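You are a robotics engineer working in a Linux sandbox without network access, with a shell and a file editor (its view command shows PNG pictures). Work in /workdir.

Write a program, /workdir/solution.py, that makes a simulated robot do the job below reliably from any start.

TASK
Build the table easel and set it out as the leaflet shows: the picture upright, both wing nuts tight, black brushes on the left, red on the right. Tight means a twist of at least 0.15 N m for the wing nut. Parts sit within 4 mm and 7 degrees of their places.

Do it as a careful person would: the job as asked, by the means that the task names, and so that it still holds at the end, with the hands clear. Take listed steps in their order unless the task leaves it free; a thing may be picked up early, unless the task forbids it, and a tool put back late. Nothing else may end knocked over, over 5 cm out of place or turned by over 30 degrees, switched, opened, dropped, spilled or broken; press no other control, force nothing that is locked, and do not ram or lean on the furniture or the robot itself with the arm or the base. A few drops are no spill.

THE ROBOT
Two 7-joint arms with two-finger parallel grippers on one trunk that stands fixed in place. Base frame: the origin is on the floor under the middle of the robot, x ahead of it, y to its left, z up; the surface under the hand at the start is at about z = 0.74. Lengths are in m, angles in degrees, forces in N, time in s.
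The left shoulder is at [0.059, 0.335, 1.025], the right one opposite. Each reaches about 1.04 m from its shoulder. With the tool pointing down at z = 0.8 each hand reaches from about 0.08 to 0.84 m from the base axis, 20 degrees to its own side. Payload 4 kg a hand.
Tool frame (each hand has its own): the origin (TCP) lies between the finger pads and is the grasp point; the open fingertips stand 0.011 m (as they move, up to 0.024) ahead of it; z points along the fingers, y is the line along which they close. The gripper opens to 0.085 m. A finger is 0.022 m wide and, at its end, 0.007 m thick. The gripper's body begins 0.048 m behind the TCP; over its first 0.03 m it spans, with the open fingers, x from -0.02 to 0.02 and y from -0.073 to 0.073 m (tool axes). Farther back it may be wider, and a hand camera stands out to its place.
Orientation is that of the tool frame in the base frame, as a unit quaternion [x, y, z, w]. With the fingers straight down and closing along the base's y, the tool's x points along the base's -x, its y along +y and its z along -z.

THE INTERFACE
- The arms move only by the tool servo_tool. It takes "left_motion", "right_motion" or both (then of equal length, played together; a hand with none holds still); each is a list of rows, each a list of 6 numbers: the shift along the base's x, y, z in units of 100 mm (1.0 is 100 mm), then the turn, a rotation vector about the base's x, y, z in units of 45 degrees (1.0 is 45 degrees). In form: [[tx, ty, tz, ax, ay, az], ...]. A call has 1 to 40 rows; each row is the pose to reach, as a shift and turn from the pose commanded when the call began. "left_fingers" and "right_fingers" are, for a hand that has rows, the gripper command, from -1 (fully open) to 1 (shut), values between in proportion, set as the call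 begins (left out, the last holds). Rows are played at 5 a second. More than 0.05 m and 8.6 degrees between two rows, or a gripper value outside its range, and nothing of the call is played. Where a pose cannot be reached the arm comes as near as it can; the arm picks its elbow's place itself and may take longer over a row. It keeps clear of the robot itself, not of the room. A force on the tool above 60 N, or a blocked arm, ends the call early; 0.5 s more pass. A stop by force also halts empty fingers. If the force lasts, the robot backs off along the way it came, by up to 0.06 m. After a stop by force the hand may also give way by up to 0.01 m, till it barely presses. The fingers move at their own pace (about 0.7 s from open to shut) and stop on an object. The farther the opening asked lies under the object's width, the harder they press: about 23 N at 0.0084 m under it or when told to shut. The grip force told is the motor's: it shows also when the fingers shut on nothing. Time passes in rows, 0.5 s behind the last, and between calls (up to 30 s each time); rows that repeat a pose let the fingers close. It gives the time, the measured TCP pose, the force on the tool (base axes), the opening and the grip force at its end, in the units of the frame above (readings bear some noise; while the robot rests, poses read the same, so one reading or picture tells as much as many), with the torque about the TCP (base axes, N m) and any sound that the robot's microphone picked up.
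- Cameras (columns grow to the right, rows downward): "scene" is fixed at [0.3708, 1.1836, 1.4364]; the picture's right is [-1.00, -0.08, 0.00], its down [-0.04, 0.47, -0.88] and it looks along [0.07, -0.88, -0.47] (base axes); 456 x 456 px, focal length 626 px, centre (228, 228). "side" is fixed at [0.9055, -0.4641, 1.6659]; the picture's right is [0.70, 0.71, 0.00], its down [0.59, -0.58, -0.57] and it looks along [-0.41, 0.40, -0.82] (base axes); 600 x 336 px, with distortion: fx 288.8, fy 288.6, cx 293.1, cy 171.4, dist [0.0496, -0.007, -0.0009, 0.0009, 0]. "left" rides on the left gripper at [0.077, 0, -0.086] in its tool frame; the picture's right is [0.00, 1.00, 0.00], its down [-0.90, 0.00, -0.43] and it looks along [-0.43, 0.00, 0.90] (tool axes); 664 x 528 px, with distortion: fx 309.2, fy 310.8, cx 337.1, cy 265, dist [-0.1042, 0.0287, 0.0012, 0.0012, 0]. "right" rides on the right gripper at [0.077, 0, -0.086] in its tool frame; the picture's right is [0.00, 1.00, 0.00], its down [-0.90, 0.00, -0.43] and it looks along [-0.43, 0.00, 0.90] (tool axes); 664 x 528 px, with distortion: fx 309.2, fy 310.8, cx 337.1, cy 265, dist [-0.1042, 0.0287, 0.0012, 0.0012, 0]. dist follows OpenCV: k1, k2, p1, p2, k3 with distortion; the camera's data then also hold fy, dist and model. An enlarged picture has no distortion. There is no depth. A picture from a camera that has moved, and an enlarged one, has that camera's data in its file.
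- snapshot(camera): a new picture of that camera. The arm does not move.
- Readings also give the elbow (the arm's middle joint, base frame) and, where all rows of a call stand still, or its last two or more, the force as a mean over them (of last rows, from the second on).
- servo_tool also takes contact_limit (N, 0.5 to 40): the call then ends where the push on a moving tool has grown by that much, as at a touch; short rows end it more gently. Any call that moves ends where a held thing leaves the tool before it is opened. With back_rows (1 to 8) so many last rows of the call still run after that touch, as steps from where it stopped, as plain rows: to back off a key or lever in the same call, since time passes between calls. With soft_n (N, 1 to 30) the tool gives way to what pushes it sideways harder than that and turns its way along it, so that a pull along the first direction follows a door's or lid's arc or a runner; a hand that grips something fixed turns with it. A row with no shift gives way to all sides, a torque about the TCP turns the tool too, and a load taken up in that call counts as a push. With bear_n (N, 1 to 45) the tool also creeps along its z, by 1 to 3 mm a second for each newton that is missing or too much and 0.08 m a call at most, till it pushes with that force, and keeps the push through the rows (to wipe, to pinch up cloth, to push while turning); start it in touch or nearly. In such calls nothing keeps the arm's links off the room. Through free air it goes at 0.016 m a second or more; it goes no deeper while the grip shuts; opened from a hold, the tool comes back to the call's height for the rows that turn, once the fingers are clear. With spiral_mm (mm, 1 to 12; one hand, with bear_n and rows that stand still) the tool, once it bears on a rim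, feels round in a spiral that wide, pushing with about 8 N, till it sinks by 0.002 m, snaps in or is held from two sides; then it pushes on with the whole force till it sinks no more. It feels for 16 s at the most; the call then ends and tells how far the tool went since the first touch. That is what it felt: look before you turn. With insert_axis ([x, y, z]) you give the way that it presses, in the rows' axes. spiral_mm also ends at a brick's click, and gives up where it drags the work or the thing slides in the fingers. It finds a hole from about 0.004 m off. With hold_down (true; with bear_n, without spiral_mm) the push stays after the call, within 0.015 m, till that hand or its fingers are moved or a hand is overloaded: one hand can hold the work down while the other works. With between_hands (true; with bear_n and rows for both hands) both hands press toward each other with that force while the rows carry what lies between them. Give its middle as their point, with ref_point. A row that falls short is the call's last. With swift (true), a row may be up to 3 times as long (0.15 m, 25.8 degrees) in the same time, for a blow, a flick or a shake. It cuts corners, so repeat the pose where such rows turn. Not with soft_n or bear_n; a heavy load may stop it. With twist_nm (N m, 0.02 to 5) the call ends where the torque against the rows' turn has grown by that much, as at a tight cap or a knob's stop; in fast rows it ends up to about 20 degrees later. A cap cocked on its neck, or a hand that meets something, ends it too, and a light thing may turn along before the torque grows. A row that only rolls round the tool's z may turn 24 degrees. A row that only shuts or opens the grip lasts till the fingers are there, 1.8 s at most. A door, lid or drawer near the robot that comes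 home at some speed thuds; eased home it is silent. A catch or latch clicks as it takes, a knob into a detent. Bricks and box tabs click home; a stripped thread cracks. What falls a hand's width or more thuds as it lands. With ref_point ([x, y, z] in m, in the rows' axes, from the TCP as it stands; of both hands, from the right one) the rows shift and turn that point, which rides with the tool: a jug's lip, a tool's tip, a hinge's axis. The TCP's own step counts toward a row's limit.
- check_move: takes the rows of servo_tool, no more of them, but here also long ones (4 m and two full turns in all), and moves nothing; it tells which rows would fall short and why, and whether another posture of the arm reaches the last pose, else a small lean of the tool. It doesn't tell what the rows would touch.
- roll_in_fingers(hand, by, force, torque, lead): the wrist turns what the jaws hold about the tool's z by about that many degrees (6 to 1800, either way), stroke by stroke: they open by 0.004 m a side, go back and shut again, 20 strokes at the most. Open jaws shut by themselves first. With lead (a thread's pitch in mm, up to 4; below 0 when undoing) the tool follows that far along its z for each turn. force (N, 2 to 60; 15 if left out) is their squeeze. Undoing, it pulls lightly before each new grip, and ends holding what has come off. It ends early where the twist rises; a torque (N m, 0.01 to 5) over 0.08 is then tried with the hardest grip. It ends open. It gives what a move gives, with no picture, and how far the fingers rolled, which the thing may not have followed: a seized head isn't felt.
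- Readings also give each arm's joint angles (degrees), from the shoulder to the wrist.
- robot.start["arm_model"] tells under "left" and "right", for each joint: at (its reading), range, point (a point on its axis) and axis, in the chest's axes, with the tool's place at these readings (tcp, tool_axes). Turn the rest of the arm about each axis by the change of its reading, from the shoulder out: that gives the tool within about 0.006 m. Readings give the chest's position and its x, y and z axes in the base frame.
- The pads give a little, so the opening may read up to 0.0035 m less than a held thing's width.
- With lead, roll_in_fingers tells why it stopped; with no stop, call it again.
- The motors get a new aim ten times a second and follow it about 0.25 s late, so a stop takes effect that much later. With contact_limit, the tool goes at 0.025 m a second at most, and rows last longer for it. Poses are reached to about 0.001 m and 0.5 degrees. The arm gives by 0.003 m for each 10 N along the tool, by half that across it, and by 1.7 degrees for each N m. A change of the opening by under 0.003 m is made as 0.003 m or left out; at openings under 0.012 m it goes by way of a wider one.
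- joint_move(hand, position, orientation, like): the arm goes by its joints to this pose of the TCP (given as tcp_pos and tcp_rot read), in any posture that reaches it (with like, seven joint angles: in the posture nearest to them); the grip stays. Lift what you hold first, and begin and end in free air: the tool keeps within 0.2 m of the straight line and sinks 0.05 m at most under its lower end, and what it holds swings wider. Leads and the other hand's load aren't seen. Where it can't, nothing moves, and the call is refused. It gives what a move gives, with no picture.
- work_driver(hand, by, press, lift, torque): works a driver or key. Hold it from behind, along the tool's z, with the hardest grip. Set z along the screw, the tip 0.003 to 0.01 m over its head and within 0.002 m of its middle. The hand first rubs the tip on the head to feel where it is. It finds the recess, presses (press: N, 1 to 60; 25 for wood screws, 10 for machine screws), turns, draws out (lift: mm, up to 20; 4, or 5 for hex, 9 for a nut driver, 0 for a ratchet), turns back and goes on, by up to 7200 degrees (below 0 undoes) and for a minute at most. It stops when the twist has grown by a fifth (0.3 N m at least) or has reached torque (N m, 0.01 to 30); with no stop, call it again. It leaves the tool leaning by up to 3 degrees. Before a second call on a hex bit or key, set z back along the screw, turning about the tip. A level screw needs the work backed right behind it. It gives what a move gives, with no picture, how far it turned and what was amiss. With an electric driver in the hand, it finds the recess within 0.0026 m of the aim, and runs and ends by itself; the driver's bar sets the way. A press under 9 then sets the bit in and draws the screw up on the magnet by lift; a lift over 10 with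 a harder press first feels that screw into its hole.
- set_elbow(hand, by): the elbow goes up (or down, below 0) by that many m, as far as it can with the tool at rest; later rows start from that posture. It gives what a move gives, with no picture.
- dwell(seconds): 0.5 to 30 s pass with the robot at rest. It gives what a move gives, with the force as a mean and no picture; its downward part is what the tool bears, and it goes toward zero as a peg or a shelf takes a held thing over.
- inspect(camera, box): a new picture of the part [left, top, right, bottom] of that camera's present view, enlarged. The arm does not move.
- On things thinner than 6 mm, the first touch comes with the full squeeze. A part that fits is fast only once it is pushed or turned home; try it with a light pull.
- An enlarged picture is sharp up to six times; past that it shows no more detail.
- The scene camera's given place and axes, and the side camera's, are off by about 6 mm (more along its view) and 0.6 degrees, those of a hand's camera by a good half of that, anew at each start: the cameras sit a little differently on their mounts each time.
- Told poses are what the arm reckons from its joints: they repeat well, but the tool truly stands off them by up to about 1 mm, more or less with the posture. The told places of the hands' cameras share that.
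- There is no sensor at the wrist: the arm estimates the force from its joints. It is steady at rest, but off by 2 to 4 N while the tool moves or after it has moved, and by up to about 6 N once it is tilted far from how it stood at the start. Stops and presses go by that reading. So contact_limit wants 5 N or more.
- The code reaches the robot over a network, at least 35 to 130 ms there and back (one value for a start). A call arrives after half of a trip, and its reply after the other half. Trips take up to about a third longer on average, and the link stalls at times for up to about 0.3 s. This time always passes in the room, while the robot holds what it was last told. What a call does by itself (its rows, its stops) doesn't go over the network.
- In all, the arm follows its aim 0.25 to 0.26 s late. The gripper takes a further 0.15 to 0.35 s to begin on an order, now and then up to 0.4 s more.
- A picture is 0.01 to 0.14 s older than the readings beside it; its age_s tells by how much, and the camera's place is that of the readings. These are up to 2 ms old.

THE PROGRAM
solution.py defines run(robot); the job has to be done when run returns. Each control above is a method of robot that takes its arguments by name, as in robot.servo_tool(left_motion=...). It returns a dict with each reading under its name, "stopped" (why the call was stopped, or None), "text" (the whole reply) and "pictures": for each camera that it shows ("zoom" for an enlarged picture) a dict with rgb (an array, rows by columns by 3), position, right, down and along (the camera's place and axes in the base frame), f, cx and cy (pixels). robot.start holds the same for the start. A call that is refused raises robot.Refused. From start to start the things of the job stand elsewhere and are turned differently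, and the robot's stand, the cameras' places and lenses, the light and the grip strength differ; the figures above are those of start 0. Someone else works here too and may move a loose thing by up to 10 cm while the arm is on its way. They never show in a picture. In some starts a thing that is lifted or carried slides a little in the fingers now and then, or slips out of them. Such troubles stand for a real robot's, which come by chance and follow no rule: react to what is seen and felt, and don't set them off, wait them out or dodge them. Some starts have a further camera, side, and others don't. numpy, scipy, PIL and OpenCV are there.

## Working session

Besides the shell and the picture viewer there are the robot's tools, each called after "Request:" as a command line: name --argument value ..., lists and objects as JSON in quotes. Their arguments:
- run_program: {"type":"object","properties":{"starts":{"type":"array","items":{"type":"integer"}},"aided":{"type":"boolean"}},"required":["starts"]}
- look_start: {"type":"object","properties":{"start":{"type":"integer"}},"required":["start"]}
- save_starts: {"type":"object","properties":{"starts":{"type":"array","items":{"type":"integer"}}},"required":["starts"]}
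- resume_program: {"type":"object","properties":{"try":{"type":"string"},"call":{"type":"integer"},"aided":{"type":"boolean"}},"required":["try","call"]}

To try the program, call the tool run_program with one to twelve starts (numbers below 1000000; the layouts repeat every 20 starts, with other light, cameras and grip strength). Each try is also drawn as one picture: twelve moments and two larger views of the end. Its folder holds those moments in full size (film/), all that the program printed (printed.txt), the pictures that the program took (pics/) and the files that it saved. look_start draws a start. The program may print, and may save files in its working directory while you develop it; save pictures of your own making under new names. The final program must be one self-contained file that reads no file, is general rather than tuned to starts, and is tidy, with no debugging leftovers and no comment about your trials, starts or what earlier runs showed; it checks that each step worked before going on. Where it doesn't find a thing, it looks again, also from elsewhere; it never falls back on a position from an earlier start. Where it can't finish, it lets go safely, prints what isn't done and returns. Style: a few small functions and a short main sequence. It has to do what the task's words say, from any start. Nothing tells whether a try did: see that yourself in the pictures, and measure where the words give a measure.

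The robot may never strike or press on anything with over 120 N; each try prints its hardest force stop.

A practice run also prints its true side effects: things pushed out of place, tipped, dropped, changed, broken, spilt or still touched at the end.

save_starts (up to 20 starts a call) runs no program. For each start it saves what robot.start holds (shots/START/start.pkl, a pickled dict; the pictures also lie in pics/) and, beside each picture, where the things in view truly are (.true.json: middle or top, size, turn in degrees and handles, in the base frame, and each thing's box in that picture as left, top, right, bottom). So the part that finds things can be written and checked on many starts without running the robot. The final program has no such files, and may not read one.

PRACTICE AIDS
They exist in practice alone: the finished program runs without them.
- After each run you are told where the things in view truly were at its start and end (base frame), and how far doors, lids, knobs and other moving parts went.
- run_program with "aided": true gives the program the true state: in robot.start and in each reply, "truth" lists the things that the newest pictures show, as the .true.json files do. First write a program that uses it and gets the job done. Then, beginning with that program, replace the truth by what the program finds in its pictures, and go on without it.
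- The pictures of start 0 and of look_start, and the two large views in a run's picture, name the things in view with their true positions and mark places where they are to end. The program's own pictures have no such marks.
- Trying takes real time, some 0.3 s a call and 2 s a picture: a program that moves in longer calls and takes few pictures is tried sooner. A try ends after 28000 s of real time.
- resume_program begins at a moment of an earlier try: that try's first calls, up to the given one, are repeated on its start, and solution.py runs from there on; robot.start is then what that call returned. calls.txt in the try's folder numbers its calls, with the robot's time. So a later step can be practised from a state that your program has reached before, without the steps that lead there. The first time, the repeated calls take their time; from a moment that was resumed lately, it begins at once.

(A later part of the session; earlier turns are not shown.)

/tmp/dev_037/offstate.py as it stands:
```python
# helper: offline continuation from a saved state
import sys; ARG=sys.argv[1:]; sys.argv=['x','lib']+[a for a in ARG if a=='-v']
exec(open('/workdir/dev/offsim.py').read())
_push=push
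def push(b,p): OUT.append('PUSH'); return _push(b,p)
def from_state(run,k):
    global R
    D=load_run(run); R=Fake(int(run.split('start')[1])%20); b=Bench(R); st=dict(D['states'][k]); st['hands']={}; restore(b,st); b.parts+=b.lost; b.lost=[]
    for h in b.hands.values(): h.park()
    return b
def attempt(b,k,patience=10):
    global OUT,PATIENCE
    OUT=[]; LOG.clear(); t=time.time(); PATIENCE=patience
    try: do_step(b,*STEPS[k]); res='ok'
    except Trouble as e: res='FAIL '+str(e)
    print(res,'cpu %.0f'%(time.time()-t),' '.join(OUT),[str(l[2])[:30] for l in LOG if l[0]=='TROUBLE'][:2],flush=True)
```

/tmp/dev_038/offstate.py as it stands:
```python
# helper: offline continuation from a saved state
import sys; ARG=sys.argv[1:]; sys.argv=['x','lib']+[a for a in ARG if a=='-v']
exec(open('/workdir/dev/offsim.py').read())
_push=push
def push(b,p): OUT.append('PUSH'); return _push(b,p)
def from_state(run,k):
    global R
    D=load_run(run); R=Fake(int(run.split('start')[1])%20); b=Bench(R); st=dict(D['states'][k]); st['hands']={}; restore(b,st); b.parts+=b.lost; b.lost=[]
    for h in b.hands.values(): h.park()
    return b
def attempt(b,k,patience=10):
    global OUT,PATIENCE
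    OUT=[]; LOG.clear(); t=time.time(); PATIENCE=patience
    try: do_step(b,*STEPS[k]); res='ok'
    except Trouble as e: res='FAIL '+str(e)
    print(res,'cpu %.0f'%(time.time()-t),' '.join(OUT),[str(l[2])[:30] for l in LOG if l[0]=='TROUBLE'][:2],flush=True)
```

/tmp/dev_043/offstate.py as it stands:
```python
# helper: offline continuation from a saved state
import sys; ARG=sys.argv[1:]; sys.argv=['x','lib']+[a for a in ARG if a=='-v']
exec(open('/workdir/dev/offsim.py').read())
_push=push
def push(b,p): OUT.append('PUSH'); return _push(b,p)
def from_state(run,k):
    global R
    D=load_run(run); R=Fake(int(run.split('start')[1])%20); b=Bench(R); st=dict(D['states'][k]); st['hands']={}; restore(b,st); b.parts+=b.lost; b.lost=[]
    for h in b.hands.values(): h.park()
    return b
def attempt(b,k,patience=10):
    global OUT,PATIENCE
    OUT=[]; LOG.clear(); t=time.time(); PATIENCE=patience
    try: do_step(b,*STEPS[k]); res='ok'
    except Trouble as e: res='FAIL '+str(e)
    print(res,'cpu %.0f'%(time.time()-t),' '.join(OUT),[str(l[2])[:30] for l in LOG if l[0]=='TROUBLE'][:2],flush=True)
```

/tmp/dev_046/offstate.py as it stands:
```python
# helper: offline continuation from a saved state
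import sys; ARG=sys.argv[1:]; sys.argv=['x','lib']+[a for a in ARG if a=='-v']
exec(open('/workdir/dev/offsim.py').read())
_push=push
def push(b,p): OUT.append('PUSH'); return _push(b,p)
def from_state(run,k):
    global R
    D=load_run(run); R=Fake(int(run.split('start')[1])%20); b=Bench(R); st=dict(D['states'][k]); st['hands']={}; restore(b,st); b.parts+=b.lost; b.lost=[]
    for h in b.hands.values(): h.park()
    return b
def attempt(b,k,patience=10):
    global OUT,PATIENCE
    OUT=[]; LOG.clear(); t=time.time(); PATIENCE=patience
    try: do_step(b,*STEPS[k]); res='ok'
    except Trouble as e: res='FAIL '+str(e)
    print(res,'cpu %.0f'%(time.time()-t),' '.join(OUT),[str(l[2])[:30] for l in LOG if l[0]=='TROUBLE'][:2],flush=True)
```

```bash
cd /workdir; md5sum solution.py; wc -l dev/*.py; cat /tmp/w1.py
```

```text
298e33d6e15eac08a6dc2c903200cf66  solution.py
   251 dev/a_geometry.py
   212 dev/b_view.py
   110 dev/c_kin.py
     8 dev/crop.py
   202 dev/d_parts.py
    82 dev/devtail.py
    26 dev/dim_base.py
    33 dev/dim_left.py
    31 dev/dim_right.py
    31 dev/droptest.py
   437 dev/e_hand.py
   280 dev/f_survey.py
    41 dev/fake.py
   365 dev/g_grips.py
   180 dev/h_seeing.py
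   361 dev/i_handling.py
   147 dev/j_nuts.py
   229 dev/k_job.py
    16 dev/kin.py
    49 dev/lib0.py
    19 dev/lint.py
    17 dev/m1.py
    14 dev/main.py
     8 dev/main_full.py
    15 dev/main_t.py
    14 dev/mont.py
    66 dev/offsim.py
    16 dev/offstate.py
     9 dev/pics.py
    28 dev/plantest.py
    21 dev/show.py
     4 dev/sub.py
   107 dev/tools.py
    28 dev/x1.py
    33 dev/x2.py
    14 dev/x3.py
  3504 total
exec(open('/workdir/dev/offstate.py').read())
D=load_run('043_start142'); ks=[int(l[1:].split()[0]) for l in open(D['dir']+'/log.txt') if 'done washer' in l]
b=from_state('043_start142',ks[0]); w=[p for p in b.all('washer') if p.seat is None][0]
print(fmt(b.base.pose), len(b.clutter))
c=b.clutter; near=c[np.linalg.norm(c[:,:2,3]-(.7,-.2),axis=1)<.16]; print(np.c_[near[:,:2,3],near[:,2,2]].round(3).tolist()[:60])
for yaw in (0,15,40):
    w.pose=w.lay=shift(*(place_of(b.base.pose)[:2]+(0.127,-0.103)),TABLE)@rz(yaw)
    G=pinch_grips(b,w); W=ways_to_take(b,w); print(len(G),len(W))
    for cost,g in sorted(W,key=lambda x:x[0])[:8]:
        h=b.hands['right']; T=taking(w,g); print('  %.1f'%cost,(T[1][:3,2]).round(2),(T[1][:3,0]).round(2),h.chain.may_reach(T),h.chain.effort(T,h.joints))
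    print(plan_seat(b,w,seat_of(b,STEPS[9][2]))[0], plan_push(b,w,False)[0])
```

```bash
cd /workdir; cat dev/k_job.py
```

```text
# ----------------------------------------------------------------------------------------------
# The job
# ----------------------------------------------------------------------------------------------
PATIENCE = 45       # how many moves a step may take
FAR = 0.545         # with the base farther ahead than this, the arms barely reach down on the wing nuts

# The leaflet's steps: the kind of part, its colour, and its seat in the base's frame.
STEPS = [
    ('upright', None, FOOT @ at(0, -60)), ('upright', None, FOOT @ at(0, 60)),
    ('peg', None, FOOT @ at(-9, 60, 50)), ('peg', None, FOOT @ at(-9, -60, 50)),
    ('ledge', None, FOOT @ at(-7, 0, 57)), ('picture', None, FOOT @ at(-15.5, 0, 73)),
    ('clamp bar', None, FOOT @ at(-7, 0, 178)), ('head rail', None, FOOT @ at(0, 0, 205)),
    ('washer', None, FOOT @ at(0, 60, 215)), ('washer', None, FOOT @ at(0, -60, 215)),
    ('nut', None, FOOT @ at(0, 60, 217)), ('nut', None, FOOT @ at(0, -60, 217)),
    ('palette', None, at(-64.2, 0, 18.4)), ('pot', None, at(-62.2, 112.2, 18.4)), ('pot', None, at(-62.2, -112.2, 18.4)),
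    ('brush', 'black', at(72, 128.2, 18.4)), ('brush', 'black', at(18, 128.2, 18.4)),
    ('brush', 'red', at(72, -128.2, 18.4)), ('brush', 'red', at(18, -128.2, 18.4)),
]


def bring_within_reach(bench):
    """Draws a base that stands far off nearer, for the sake of the wing nuts. The job can go on without."""
    if bench.base.pose[0, 3] > FAR:
        with contextlib.suppress(Trouble):
            draw_near(bench)
        free_hands(bench)


def loose_parts(bench, kind, colour):
    """The parts of that kind that are still to be built in. If none is known, one is searched for."""
    parts = [part for part in bench.all(kind) if part.seat is None and part.colour == colour]
    if not parts:
        near = bench.all('small tray')[0] if kind in LOOSE else bench.base
        parts = [Part(kind, find(bench, kind, place_of(near.pose), bench.strays))]
        parts[0].colour = colour
        bench.add(parts[0])
    return parts


def refind(bench, part, seat):
    """Looks for a part that slipped or has been moved: in its seat, where it lay, and then round where it was last."""
    last, part.fast = part.middle, False
    bench.parts.append(part)
    if seat is not None:
        home = seat_of(bench, seat)
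        if np.linalg.norm(np.cross(place_of(part.pose) - place_of(home), home[:3, :3] @ HANDLING[part.kind].way)) < 0.012:
            part.pose, part.seat = home @ at(z=4 * (part.kind == 'nut')), seat
            if part.kind == 'washer':
                tamp(bench, home)
            if is_at_seat(bench, part):
                return
    part.pose, part.seat, enough = part.lay, None, PLAIN + CHANCE.get(part.kind, 0)
    if np.linalg.norm((part.middle - last)[:2]) < 0.06 and see_lying(bench, part, view_of(bench, part)) > enough:
        return
    bench.parts.remove(part)
    near, support = np.array([*last[:2], TABLE]), 0
    if FOOTPRINTS[part.kind][1] < 100:
        with contextlib.suppress(Trouble):
            pose, support = examine(bench, part.kind, shift(*near))
    part.pose = pose if support > PLAIN else find(bench, part.kind, near)
    part.lay, part.failed = part.pose, part.failed * bool(apart(part.pose, part.lay)[0] < 0.01)
    bench.add(part)


def in_the_way(bench, part, seat):
    """A loose pot or nut without which the part could go to the seat, or None."""
    for other in [other for other in bench.parts if other.kind in LOOSE and other.seat is None and other is not part]:
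        bench.parts.remove(other)
        hand = plan_seat(bench, part, seat_of(bench, seat))[1]
        bench.parts.append(other)
        if hand:
            return other
    return None


def set_aside(bench, part, seat, holder):
    """Sets a part down elsewhere: if it is wanted for a seat, in a handier way for that."""
    _, hand, grip, goal = plan_rest(bench, part, seat if seat is None else seat_of(bench, seat), holder)
    if not (hand or holder):
        if part.kind == 'picture':
            raise Missing('the picture lies where no hand can take it')
        return push(bench, part)
    if not hand:
        _, hand, grip, goal = plan_release(bench, holder)
    if not hand:
        raise Trouble(f'there is no place within reach for the {part.kind}')
    if not holder:
        take(hand, part, grip, placing(goal, grip))
    set_down(hand, goal)
    checkpoint(bench, 'set down ' + part.kind)


def move_part(bench, parts, seat, holder):
    """Puts one of the parts in the seat or, if no grip serves for that, sets it or what hinders it aside."""
    plans = [(plan_seat(bench, part, seat_of(bench, seat), holder), part) for part in parts]
    (_, hand, grip, goal), part = min(plans, key=lambda option: option[0][0])
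    if hand and not (holder and holder.misses > 1):
        if not holder:
            take(hand, part, grip, placing(goal, grip))
        return put_in(hand, seat, goal.turned)
    hindrance = None if holder else in_the_way(bench, part, seat)
    return set_aside(bench, hindrance, None, None) if hindrance else set_aside(bench, part, seat, holder)


def make_fast(bench, part):
    """Tightens a nut. Any other part is checked by eye: from where the hand is or, in doubt, from two sides."""
    hand = min(bench.hands.values(), key=lambda hand: np.linalg.norm(place_of(hand.felt) - part.middle))
    if part.kind == 'nut':
        run_down(bench, part, hand)
    elif not (part.kind != 'picture' and plainly_sits(bench, part, hand.look()) or is_at_seat(bench, part)):
        raise Lost(part)
    part.fast = part.seat is not None
    checkpoint(bench, 'done ' + part.kind)


def advance(bench, kind, colour, seat):
    """Does the next thing that one of the leaflet's steps needs."""
    holder = next((hand for hand in bench.hands.values() if hand.load), None)
    if holder:
        see_held(holder)
        if holder.load.kind == kind:
            move_part(bench, [holder.load], seat, holder)
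        else:
            set_aside(bench, holder.load, None, holder)
    elif bench.lost:
        part = bench.lost.pop()
        refind(bench, part, seat if part.kind == kind else None)
    elif bench.seated(seat):
        make_fast(bench, bench.seated(seat))
    else:
        move_part(bench, loose_parts(bench, kind, colour), seat, None)


def free_hands(bench):
    """After a trouble: draws the hands back from whatever they are near."""
    for hand in bench.hands.values():
        hand.pose = hand.felt
        if hand.gap_finder()(hand.pose) < ROOM - 5 * MM:
            if hand.load:
                hand.go(moved(hand.pose, 0.015 * Z), step=0.005, contact_limit=12)
            else:
                hand.fingers(max(hand.opening, 0.024))
                hand.back_off(0.04)


def untangle(bench):
    """Parks the hands in whichever order works, at the last through strained postures too."""
    for bearable, hand in itertools.product((BEARABLE, 2 * BEARABLE, np.inf), bench.hands.values()):
        hand.bearable = bearable
        try:
            with contextlib.suppress(Cramped):
                hand.park()
        finally:
            hand.bearable = BEARABLE


def is_done(bench, seat):
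    return bool(bench.seated(seat)) and bench.seated(seat).fast


def do_step(bench, kind, colour, seat):
    """Works on one of the leaflet's steps till it is done."""
    troubles, shaken = [], False
    for _ in range(PATIENCE):
        if is_done(bench, seat):
            return
        try:
            if shaken:
                shaken = False
                free_hands(bench)
                if isinstance(troubles[-1], Cramped):
                    untangle(bench)
            advance(bench, kind, colour, seat)
        except Trouble as trouble:
            trace('TROUBLE', kind, trouble)
            troubles, shaken = troubles + [trouble], True
            if sum(isinstance(other, Missing) for other in troubles) > 2:
                raise
            if isinstance(trouble, Lost) and trouble.part in bench.parts:
                bench.parts.remove(trouble.part)
                bench.lost.append(trouble.part)
            checkpoint(bench, 'trouble')
    raise troubles[-1] if troubles else Trouble(f'the {kind} could not be brought to its seat')


def look_over(bench):
    """Checks once more the parts that merely stand in their seats, and puts back any that has left it."""
    for kind, colour, seat in sorted(STEPS, key=lambda step: step[2][1, 3]):
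        if kind in ('palette', 'pot', 'brush'):
            bench.seated(seat).fast = False
            do_step(bench, kind, colour, seat)
    picture = bench.all('picture')[0]
    seat, seen = picture.seat, is_at_seat(bench, picture)
    picture.seat, picture.fast = seat, seen and abs((inv(seat_of(bench, seat)) @ picture.pose)[1, 3]) < 4 * MM
    if not picture.fast:
        raise Trouble('the picture has shifted under the clamp bar')


def stand_clear(hand):
    """Sets down what the hand may still hold, and takes it away from the work."""
    bench = hand.bench
    for _ in range(3):
        try:
            free_hands(bench)
            if hand.load:
                lowered = Goal(moved(hand.load.pose, (TABLE - corners_of(hand.load.boxes)[:, 2].min()) * Z))
                goal = plan(bench, hand.load, rest_goals(bench, hand.load), hand)[3] or plan_release(bench, hand)[3]
                set_down(hand, goal or lowered)
            return hand.park()
        except Trouble as trouble:
            print(f'The {hand.side} hand: {trouble}.')
            with contextlib.suppress(Trouble):
                untangle(bench)


def run(robot):
    bench = Bench(robot)
    try:
        find_kit(bench)
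        bring_within_reach(bench)
        for step in STEPS:
            do_step(bench, *step)
        look_over(bench)
    except Trouble as trouble:
        print(f'Stopped: {trouble}. Not done:', ', '.join(kind for kind, _, seat in STEPS if not is_done(bench, seat)))
    for hand in bench.hands.values():
        stand_clear(hand)
```

```bash
cd /workdir; cat dev/g_grips.py
```

```text
# ----------------------------------------------------------------------------------------------
# Choosing grips
# ----------------------------------------------------------------------------------------------
READY = 0.06        # how far the fingers stand back from a part before they take it


class Grip:
    """The tool's pose in a part's frame. The pads lie about the frame's origin and reach under mm below it."""

    def __init__(self, frame, tilt, width, under, cost=0.0, play=14, grounded=False, blind=False):
        sine, cosine = np.sin(np.radians(max(abs(tilt), 0.01))), np.cos(np.radians(tilt))
        behind = under * sine / cosine
        ahead = min(under * cosine / sine, 22 / cosine - behind)
        way = 1 if tilt >= 0 else -1
        corner = frame @ at(way * (behind - ahead) / 2, 0, -under)
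        self.pose = corner @ pointing(0, tilt) @ at(-11 * way, 0, -finger_tip(width * MM))
        self.width, self.open, self.cost = width * MM, (width + play) * MM, cost
        self.grounded = grounded        # whether the fingertips go down to the floor
        self.blind = blind              # whether the part will turn as the fingers shut


class Goal:
    """Where a part is to be put. It hovers before the mouth, goes in along the way by depth, and is let go drop short."""

    def __init__(self, pose, way=-Z, depth=0.0, drop=0.0, hover=0.02, cost=0.0, turned=None, twist=0):
        self.pose, self.way, self.depth, self.drop, self.hover = pose, way, depth, drop, hover
        self.cost, self.turned, self.twist = cost, turned, twist

    def short(self, distance):
        return moved(self.pose, -distance * self.way)


class Handling:
    """How a kind of part is handled, in mm and in its own frame.

    grips serve while it stands upright, pinches (point, axis and width) however it lies. It is lifted by lift
    and taken home by step. turns are the poses, from its seat, in which it may be put in, and it is aimed that far
    to the front where the seat has its play there. The hand steps aside by peek for a second view of the seat."""

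    def __init__(self, grips, pinches, lift, step, turns=(np.eye(4),), drop=0, hover=12, front=0.0, peek=45, twist=0):
        self.grips, self.pinches, self.turns, self.front, self.twist = grips, pinches, turns, front, twist
        self.lift, self.drop, self.hover, self.peek = lift * MM, drop * MM, hover * MM, peek * MM
        self.way, self.depth = unit(step), np.linalg.norm(step) * MM

    def goal(self, seat, turned):
        pose = seat @ at(-self.front) @ turned
        return Goal(pose, pose[:3, :3] @ self.way, self.depth, self.drop, self.hover, turned=turned, twist=self.twist)


def slat_grips(width, height, unders, end, middle=True, play=10):
    """Across a slat, at its middle or, leaning outward, at either end."""
    grips = [Grip(at(z=height) @ rz(yaw), tilt, width, under, abs(tilt) / 60 - under / 30, play)
             for yaw in (-90, 90) for tilt in (0, -20, 20, -35, 35) for under in unders if middle]
    return grips + [Grip(at(0, side * end, height) @ rz(-90 * side * np.sign(tilt)), tilt, width, under,
                         0.5 + abs(tilt) / 100 - under / 30 + (tilt < 0), play)
                    for side in (-1, 1) for tilt in (38, 48, 58, -55, -62) for under in unders]


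def slat_pinches(width, thickness):
    return [((0, y, thickness / 2), axis, size) for y in (0, -35, 35) for axis, size in ((X, width), (Z, thickness))]


ROUND = range(-180, 180, 30)
SPINS = [rz(angle) for angle in ROUND]
HANDLING = {
    'base': Handling([Grip(SOCKETS @ at(z=-10) @ rz(yaw), tilt, 42, 8, abs(tilt) / 60, 12)
                      for yaw in (-90, 90) for tilt in (0, -20, 20)], [], 0, (0, 0, -1)),
    'upright': Handling([Grip(at(z=height) @ rz(yaw), tilt, 18, 14, abs(tilt - 50) / 40 + height / 200 + abs(yaw) / 200, 20)
                         for height in (125, 145, 170) for tilt in (25, 34, 42, 50, 58) for yaw in (0, -90, 90)],
                        [((0, 0, z), axis, 18) for z in (100, 125, 150, 175) for axis in (X, Y)], 60, (0, 0, -30),
                        [rz(0), rz(180)]),
    'peg': Handling([Grip(at(-18) @ rx(roll), tilt, 14, 8, abs(tilt - 40) / 60 + abs(roll) / 40, 10)
                     for tilt in (15, 24, 33, 42) for roll in (0, -20, 20)],
                    [((x, 0, 0), Y, 14) for x in (-16, -8)], 25, (26, 0, 0), [rx(angle) for angle in range(-60, 61, 15)],
                    peek=24),
    'ledge': Handling(slat_grips(48, 9, (7.5,), 82, middle=False, play=6), slat_pinches(48, 16), 40, (0, 0, -148),
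                      hover=34, front=0.7),
    'picture': Handling([Grip(at(z=95) @ rz(yaw) @ at(ahead), tilt, 12, 10, abs(tilt) / 60 + abs(ahead) / 60, 12)
                         for yaw in (-90, 90) for tilt, ahead in ((0, 10), (0, 22), (0, -22), (-15, 0), (-15, 22),
                                                                  (15, 0), (15, -22), (-28, 0), (28, 0))],
                        [((0, y, z), X, 12) for y, z in ((0, 93), (0, 12), (-62, 60), (62, 60))],
                        45, (0, 0, -12), [at(-6) @ ry(-lean) @ at(6) for lean in (1, 5, 9)], front=1.3),
    'clamp bar': Handling(slat_grips(48, 7, (5.5, 11), 70), slat_pinches(48, 14), 35, (0, 0, -27), hover=41, front=1),
    'head rail': Handling(slat_grips(24, 5, (3.5, 9), 62), slat_pinches(24, 10), 30, (0, 0, -21), front=0.5),
    'washer': Handling([Grip(at(z=1) @ rz(yaw), tilt, 18, 3.5, abs(tilt + 25) / 40, 10)
                        for yaw in ROUND for tilt in (0, -20, 20, -35)],
                       [((0, 0, 1), spin[:3, 0], 18) for spin in SPINS[:6]], 25, (0, 0, -11), SPINS, drop=5, peek=24),
    'nut': Handling([Grip(at(z=7) @ rz(yaw), tilt, 14, 4.5, abs(tilt + 15) / 30, 10)
                     for yaw in (-90, 90) for tilt in (0, -10, -20, -28, -38, -48)],
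                    [((0, 0, 15), Y, 32), ((0, 0, 9), Z, 18)], 25, (0, 0, -9), [rz(angle) for angle in range(0, 360, 20)],
                    drop=5, peek=24, twist=90),
    'palette': Handling([Grip(at(z=9) @ rz(yaw), tilt, 46, 6, abs(tilt) / 60, 10)
                         for yaw in (-90, 90) for tilt in (0, -15, 15, -30, 30)],
                        slat_pinches(46, 16), 30, (0, 0, -6), [rz(0), rz(180)]),
    'pot': Handling([Grip(at(z=30) @ rz(yaw), tilt, 44, 14, abs(tilt) / 80)
                     for yaw in ROUND for tilt in (0, -13, 13, -28, 28, -45, 45)],
                    [((0, 0, 26), axis, 44) for axis in (X, Y)], 50, (0, 0, -10), SPINS),
    'brush': Handling([Grip(at(z=95) @ rz(yaw), tilt, 10.4, 12, abs(tilt - 50) / 40)
                       for yaw in ROUND for tilt in (34, 42, 50, 58)],
                      [((0, 0, z), X, 10.4) for z in (55, 75, 95, 120)], 65, (0, 0, -35), SPINS),
}


def pinches_of(part):
    """Where the part may be pinched as it lies: middle, axis, width in mm and cost. A nut may be grabbed any way."""
    pinches = [(carry(part.pose, np.array(point) * MM), part.pose[:3, :3] @ axis, width, 0)
               for point, axis, width in HANDLING[part.kind].pinches]
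    pinches = [pinch for pinch in pinches if abs(pinch[1][2]) < 0.5 or part.kind == 'picture']
    if part.kind != 'nut':
        return pinches
    pinches = [(middle - abs(axis[2]) * width * MM / 2 * Z, unit(axis * (1, 1, 0)), width, 0)
               for middle, axis, width, _ in pinches]
    points = carry(part.pose, part.shape.edges[:, 0])
    for frame in map(rz, range(0, 180, 20)):
        spans = carry(inv(frame), points)
        middle = (spans.min(axis=0) + spans.max(axis=0)) / 2
        pinches += [(carry(frame, middle + aside * MM * X), frame[:3, 1], np.ptp(spans[:, 1]) / MM, 4 + abs(aside) / 7)
                    for aside in (0, -7, 7)]
    return pinches


def pinch_grips(bench, part):
    """Grips from above for the part's pinches, as deep as the floor allows."""
    grips = []
    for middle, axis, width, cost in pinches_of(part):
        frame = shift(*middle)
        frame[:3, 1:3] = np.c_[axis, unit(Z - axis[2] * axis)]
        frame[:3, 0] = np.cross(frame[:3, 1], frame[:3, 2])
        height = (middle[2] - bench.floor(middle[None], part)[0]) / MM - 0.5 - abs(axis[2]) * (width / 2 + 12.5)
        tilts = (0, 20) if cost else (0, 15, 30) if part.kind == 'nut' else (0, 15, 30, 45, 58)
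        grips += [Grip(inv(part.pose) @ frame @ rz(yaw), tilt, width, under, cost + 2.5 + (tilt / max(tilts)) ** 2 - under / 15,
                       6 if cost else 10, grounded=under == height, blind=cost > 0)
                  for yaw in (0, 180) for tilt in {*tilts, *np.negative(tilts)}
                  for under in min(12, height) - np.array([0, 2, 4.5]) if under == height or under > 2.5]
    return grips


def crowding(poses, opening, obstacles):
    """A cost for how near to things the gripper comes on its way through the poses."""
    gripper, poses = gripper_boxes(round(opening, 3)), np.array(path_through(poses, 0.025))[:, None]
    tips = clearance((poses @ gripper[TIPS]).reshape(-1, 4, 4), obstacles, 0.004)
    body = clearance((poses @ np.delete(gripper, TIPS, axis=0)).reshape(-1, 4, 4), obstacles, 0.015) if tips > 0.3 * MM else 0
    return np.inf if body < 2 * MM else (0.004 - tips) * 100 + (0.015 - body) * 80


def taking(part, grip):
    """The tool's poses before a part, on it, and with the part lifted."""
    taken = part.pose @ grip.pose
    return [taken @ shift(z=-READY), taken, moved(taken, HANDLING[part.kind].lift * Z)]


def placing(goal, grip):
    """The tool's poses with a part before its goal, in it, and after it has been let go."""
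    placed = [goal.short(goal.drop) @ rz(-angle) @ grip.pose for angle in range(0, goal.twist + 1, 30)]
    return [goal.short(goal.depth + goal.hover) @ grip.pose, *placed, placed[-1] @ shift(z=-0.04)]


def ways_to_take(bench, part, *but):
    """The grips that there is room for, each with its cost."""
    things, found = bench.things(part, *but), []
    for grip in HANDLING[part.kind].grips * bool(part.pose[2, 2] > 0.9) + pinch_grips(bench, part):
        poses = taking(part, grip)
        if clearance(grip.pose @ gripper_boxes(round(grip.width, 3))[10:], part.shape.boxes) > 2 * MM:
            cost = grip.cost + crowding(poses[1:], grip.width, things)
            cost += np.isfinite(cost) and crowding(poses[:2], grip.open, things)
            found.append((cost + 2.5 * sum(apart(grip.pose, other)[1] < 17 for other in part.failed), grip))
    return [(cost, grip) for cost, grip in found if np.isfinite(cost)]


def seat_goals(part, seat):
    """A function that gives the part's goals in its seat for a grip."""
    how = HANDLING[part.kind]
    goals = [how.goal(seat, turned) for turned in how.turns]
    for goal in goals:
        goal.cost = apart(goal.pose, part.pose)[1] / 150

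    def goals_for(grip):
        by_barrel = abs(grip.pose[0, 1]) > 0.95 and grip.pose[2, 2] < -0.6 and grip.width < 16 * MM
        return goals if not grip.blind and (by_barrel or part.kind != 'nut') else []
    return goals_for


def ways_to_hold(hand, busy, tries):
    """How the hand can take an upright by its screw, clear of the other's poses: cost, upright and grip, the best first."""
    others, options = np.concatenate([pose @ gripper_boxes(0.025) for pose in busy]), []
    for upright in hand.bench.all('upright'):
        things = hand.bench.things(upright)
        for yaw, tilt in itertools.product(ROUND, (-55, -40, -25, -8, 8, 25, 40, 55)):
            grip = at(z=205) @ rz(yaw) @ pointing(0, tilt) @ at(-8 * np.sign(tilt), 0, -finger_tip(0.006))
            poses = [upright.pose @ at(z=55) @ grip, upright.pose @ grip]
            gap = hand.chain.may_reach(poses) and min(clearance(pose @ gripper_boxes(0.024), others, 0.05) for pose in poses)
            if gap > 0.02:
                options.append((crowding(poses, 0.024, things) + (0.05 - gap) * 40 + abs(tilt) / 30, upright, grip, poses))
    options = [(cost + hand.chain.effort(poses, hand.joints), upright, grip)
               for cost, upright, grip, poses in sorted(options, key=lambda option: option[0])[:tries]]
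    return sorted([option for option in options if np.isfinite(option[0])], key=lambda option: option[0])


def plan_seat(bench, part, seat, holder=None):
    """Like plan, for putting the part in the seat. A peg has to leave the other hand room to hold the easel."""
    def holding(hand, grip, goal):
        ways = ways_to_hold(hand.other, placing(goal, grip), 12)
        return ways[0][0] / 2 + 1 / len(ways) if ways else np.inf
    return plan(bench, part, seat_goals(part, seat), holder, holding if part.kind == 'peg' else None)


def free_spots(bench, part):
    """Level places on the base, the trays or the table between them, with room for the part at some turn, and their costs."""
    lying = np.concatenate([corners_of(other.boxes[:1]) for other in bench.parts if other.kind in (*PACKED, 'base')])
    low, high = lying.min(axis=0) + 0.04, lying.max(axis=0) + (0.1, -0.04, 0)
    width, length = np.array(FOOTPRINTS[part.kind]) * MM / 2 + 0.008
    width += 0.012 * (length > 0.04)
    patch = np.array([(x, y, 0) for x in np.linspace(-width, width, 5)
                      for y in np.linspace(-length, length, 5 + int(length / 0.004))])
    frames = [shift(x, y, TABLE) @ rz(yaw) for x in np.arange(low[0], high[0], 0.015) for y in np.arange(low[1], high[1], 0.015)
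              for yaw in ((0,) if length < 0.04 else (0, 90))]
    floors = bench.floor(np.concatenate([carry(frame, patch) for frame in frames]), part).reshape(len(frames), -1)
    spots = [moved(frame, (floor[0] - TABLE) * Z) for frame, floor in zip(frames, floors)
             if np.ptp(floor) < 2 * MM and floor[0] < TABLE + 0.02]
    room, things = shift(z=0.054) @ np.diag([width, length, 0.05, 1]), bench.things(part)
    places = np.array([place_of(spot) for spot in spots]).reshape(-1, 3)
    costs = 3 * np.linalg.norm(places - (0.46, (part.middle[1] + bench.base.pose[1, 3]) / 2, TABLE), axis=1)
    costs += 15 * np.maximum(0, 0.11 - distance_to(things, places + 0.13 * Z))
    costs += 60 * np.maximum(0, width + 0.028 * (length < 0.04) - bench.distances(places + 0.008 * Z))
    found = []
    for index in np.argsort(costs):
        if len(found) < 14 and all(apart(spots[index], other)[0] > 0.075 for other, _ in found):
            found += [(spots[index], costs[index] - costs.min())] * bool(clearance((spots[index] @ room)[None], things) > 0)
    return found


def rest_goals(bench, part):
    """A function that gives the goals for setting the part down with a grip, best in a way better than it lies now."""
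    spots, rests = free_spots(bench, part), RESTS[part.kind]
    likeness = [rest[2, :3] @ part.pose[2, :3] for rest in rests]
    same, now = np.argmax(np.minimum(likeness, 0.7)), np.argmax(likeness)
    yaws = range(0, 360, 30 if FOOTPRINTS[part.kind][1] < 64 else 180)

    def goals(grip, ranks=None):
        found = []
        for rank, rest in enumerate(rests[:ranks]):
            down = (rest @ grip.pose)[:3, 2]
            tilt = np.degrees(np.arccos(np.clip(-down[2], -1, 1)))
            axis, leans = unit(np.cross(down, -Z) + 1e-9), LEANS[part.kind] if rank == 0 else min(LEANS[part.kind])
            lean = np.clip(tilt - 40, 0, 1 / np.linalg.norm(axis[:2] / leans))
            pose = turn(axis * lean) @ rest
            lowest = [corners_of(boxes)[:, 2].min() for boxes in (
                pose @ part.shape.boxes, pose @ grip.pose @ gripper_boxes(round(grip.open, 3))[TIPS])]
            rise = max(lean / 25 * MM - lowest[0], 0.002 - lowest[1]) if lean else max(0, 0.0005 - lowest[1])
            if tilt - lean < 68 and rise + lowest[0] < 0.013 and (rank == now or not grip.blind):
                cost = rank + 4 * (rank >= same) + (tilt - lean) / 60 + (rise + lowest[0]) * 100
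                found += [Goal(spot @ rz(yaw) @ shift(z=rise) @ pose, cost=cost + more, turned=spot @ rz(yaw) @ rest)
                          for spot, more in spots for yaw in yaws]
        return found
    return goals


def plan_rest(bench, part, seat, holder):
    """Like plan, for setting the part down so that it can go to the seat, if any, at once or after one more move."""
    goals_for, known = rest_goals(bench, part), {}

    def outlook(hand, grip, goal):
        if goal.turned.tobytes() not in known and len(known) < 20:
            now, part.pose = part.pose, goal.turned
            cost = plan_seat(bench, part, seat)[0]
            if not np.isfinite(cost) and goal.turned[2, :3] @ RESTS[part.kind][0][2, :3] < 0.9:
                cost = 3 + plan(bench, part, lambda grip: goals_for(grip, 1))[0]
            known[goal.turned.tobytes()], part.pose = np.clip(cost / 2 - 3, 0, 7), now
        return known.get(goal.turned.tobytes(), 7)
    return plan(bench, part, goals_for, holder, None if seat is None else outlook)


def plan_release(bench, hand):
    """Like plan, for setting the load down just as it is held."""
    part = hand.load
    foot = shift(*part.middle[:2], corners_of(np.concatenate([part.boxes, hand.boxes()]))[:, 2].min() - 2 * MM)
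    goals = [Goal(spot @ rz(yaw) @ inv(foot) @ part.pose) for spot, _ in free_spots(bench, part) for yaw in range(0, 360, 90)]
    return plan(bench, part, lambda grip: goals, hand)


def pushing(part, frame, changes):
    """Ways to push a part along the frame's x through the changes: cost, opening and the tool's poses from before it on."""
    spread = round(np.clip(np.ptp(carry(inv(frame), corners_of(part.boxes))[:, 1]) / 2 - 0.01, 0, 0.07), 3)
    bent = apart(changes[0], changes[-1])[1] > 1
    openings = {spread, 0} if spread > 0.04 or not bent else ()
    for opening, yaw, tilt in itertools.product(openings, (0, 180), (0, 25, -25, 45, -45)):
        gripper, touch = gripper_boxes(opening), frame @ pointing(yaw, tilt)
        touch = moved(touch, (frame[2, 3] + 2 * MM - corners_of(touch @ gripper[TIPS])[:, 2].min()) * Z)
        while clearance(touch @ gripper, part.boxes) <= 0:
            touch = moved(touch, -2 * MM * frame[:3, 0])
        start = moved(touch, -7 * MM * frame[:3, 0])
        yield (spread - opening) * 40, opening, [start @ shift(z=-READY), start, *(change @ touch for change in changes)]


def dragging(part, changes):
    """Like pushing, with the shut fingertips bearing down on the part. The opening is given as None."""
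    for yaw, tilt in itertools.product(range(0, 360, 45), (0, 20, -20, 40, -40)) if apart(changes[0], changes[-1])[1] < 1 else ():
        touch = shift(*part.middle) @ pointing(yaw, tilt) @ at(-11 * np.sign(tilt), 0, -finger_tip(0))
        while clearance(touch @ gripper_boxes(0), part.boxes) <= 0:
            touch = moved(touch, MM * Z)
        start = moved(touch, 4 * MM * Z)
        yield 1 + abs(tilt) / 40, None, [start @ shift(z=-READY), start, *(change @ touch for change in changes)]


def awkwardness(bench, part, pose):
    """A cost for how hard the part would be to take at that pose."""
    there = Part(part.kind, pose)
    ways = [(cost, hand, taking(there, grip)) for cost, grip in ways_to_take(bench, there, part) for hand in bench.hands.values()]
    ways = sorted([way for way in ways if way[1].chain.may_reach(way[2])], key=lambda way: way[0])[:10]
    costs = sorted([cost + hand.chain.effort(poses, hand.joints) for cost, hand, poses in ways] + [10] * 4)
    return np.mean(costs[:4]) + 10 * apart(pose, bench.base.pose)[0]


def plan_push(bench, part, anyhow):
    """How to slide a part to where it is easier to take: cost, hand, opening, the tool's poses and the part's new pose."""
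    things, now, best = bench.things(part), awkwardness(bench, part, part.pose) + 3 * anyhow, (np.inf, None, None, None, None)
    floor, lengthwise = bench.floor(part.middle[None], part)[0], part.pose[:3, :3] @ RESTS[part.kind][0][1, :3]
    foot = shift(*part.middle[:2], floor) @ rz(np.degrees(np.arctan2(lengthwise[1], lengthwise[0])))
    for yaw in range(0, 360, 90 if FOOTPRINTS[part.kind][1] > 100 else 45):
        frame = foot @ rz(yaw)
        for steps, bend in itertools.product((3, 7, 12, 16), (0, -3, 3) if FOOTPRINTS[part.kind][1] > 100 else (0,)):
            changes = [frame @ np.linalg.matrix_power(at(10) @ rz(bend), step) @ inv(frame) for step in range(steps + 1)]
            after = changes[-1] @ part.pose
            free = all(clearance(shift(z=3 * MM) @ change @ part.boxes, things) > 0 for change in changes[1:])
            free = free and bench.floor(carry(changes[-1], [part.middle]), part)[0] > floor - 0.008
            then = awkwardness(bench, part, after) + steps / 20 if free else np.inf
            ways = [*pushing(part, frame, changes), *dragging(part, changes)] if then < min(now, best[0]) else []
            for cost, opening, poses in sorted(ways, key=lambda way: way[0]):
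                cost += then + (crowding(poses, opening or 0, things) if then + cost < best[0] else np.inf)
                for hand in bench.hands.values() if cost < best[0] else ():
                    way = cost + hand.chain.effort(poses, hand.joints), hand, opening, poses, after
                    best = min(best, way, key=lambda option: option[0])
    trace('plan', 'push', best[0], *((best[1].side, best[2], best[3][1], best[4]) if best[1] else ()))
    return best


def plan(bench, part, goals_for, holder=None, outlook=None):
    """The best hand, grip and goal for moving the part, after their cost. The holder, if any, keeps its grip."""
    things, options = bench.things(part), []
    for hand in bench.hands.values():
        hand.chain.avoid, hand.chain.tops = hand.other.chain.column, bench.tops(part)
    for cost, grip in [(0, holder.grip)] if holder else ways_to_take(bench, part):
        for hand in [holder] if holder else bench.hands.values():
            across = max(0, (bench.base.pose[1, 3] - part.pose[1, 3]) * SIDES[hand.side]) * 6
            if holder or hand.chain.may_reach(taking(part, grip)):
                options += [(cost + goal.cost + across, hand, grip, goal) for goal in goals_for(grip)]
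    to_take = functools.cache(lambda hand, grip: hand.chain.effort(taking(part, grip), hand.joints))
    best, tries = (np.inf, None, None, None), 0
    for cost, hand, grip, goal in sorted(options, key=lambda option: option[0]):
        if cost >= best[0] - 0.2 or tries > (25 if best[0] - cost < 2 else 100):
            break
        last = placing(goal, grip)
        if hand.chain.may_reach(last) and (holder or cost + to_take(hand, grip) < best[0]):
            cost += crowding(last, grip.width + 8 * MM, things)
            if cost < best[0] - 0.2:
                effort = hand.chain.effort(([] if holder else taking(part, grip)) + last, hand.joints)
                if not holder and effort > to_take(hand, grip) + 3:
                    effort = min(effort, to_take(hand, grip) + hand.chain.effort(last, hand.joints) + 1.5)
                cost += effort
                cost += outlook(hand, grip, goal) if outlook and cost < best[0] else 0
                best, tries = min(best, (cost, hand, grip, goal), key=lambda option: option[0]), tries + 1
    trace('plan' if 'outlook' not in (sys._getframe(1).f_code.co_name, sys._getframe(2).f_code.co_name) else '    later', part.kind, best[0], tries, *((best[1].side, best[2].pose, best[3].turned) if best[1] else ()))
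    return best
```

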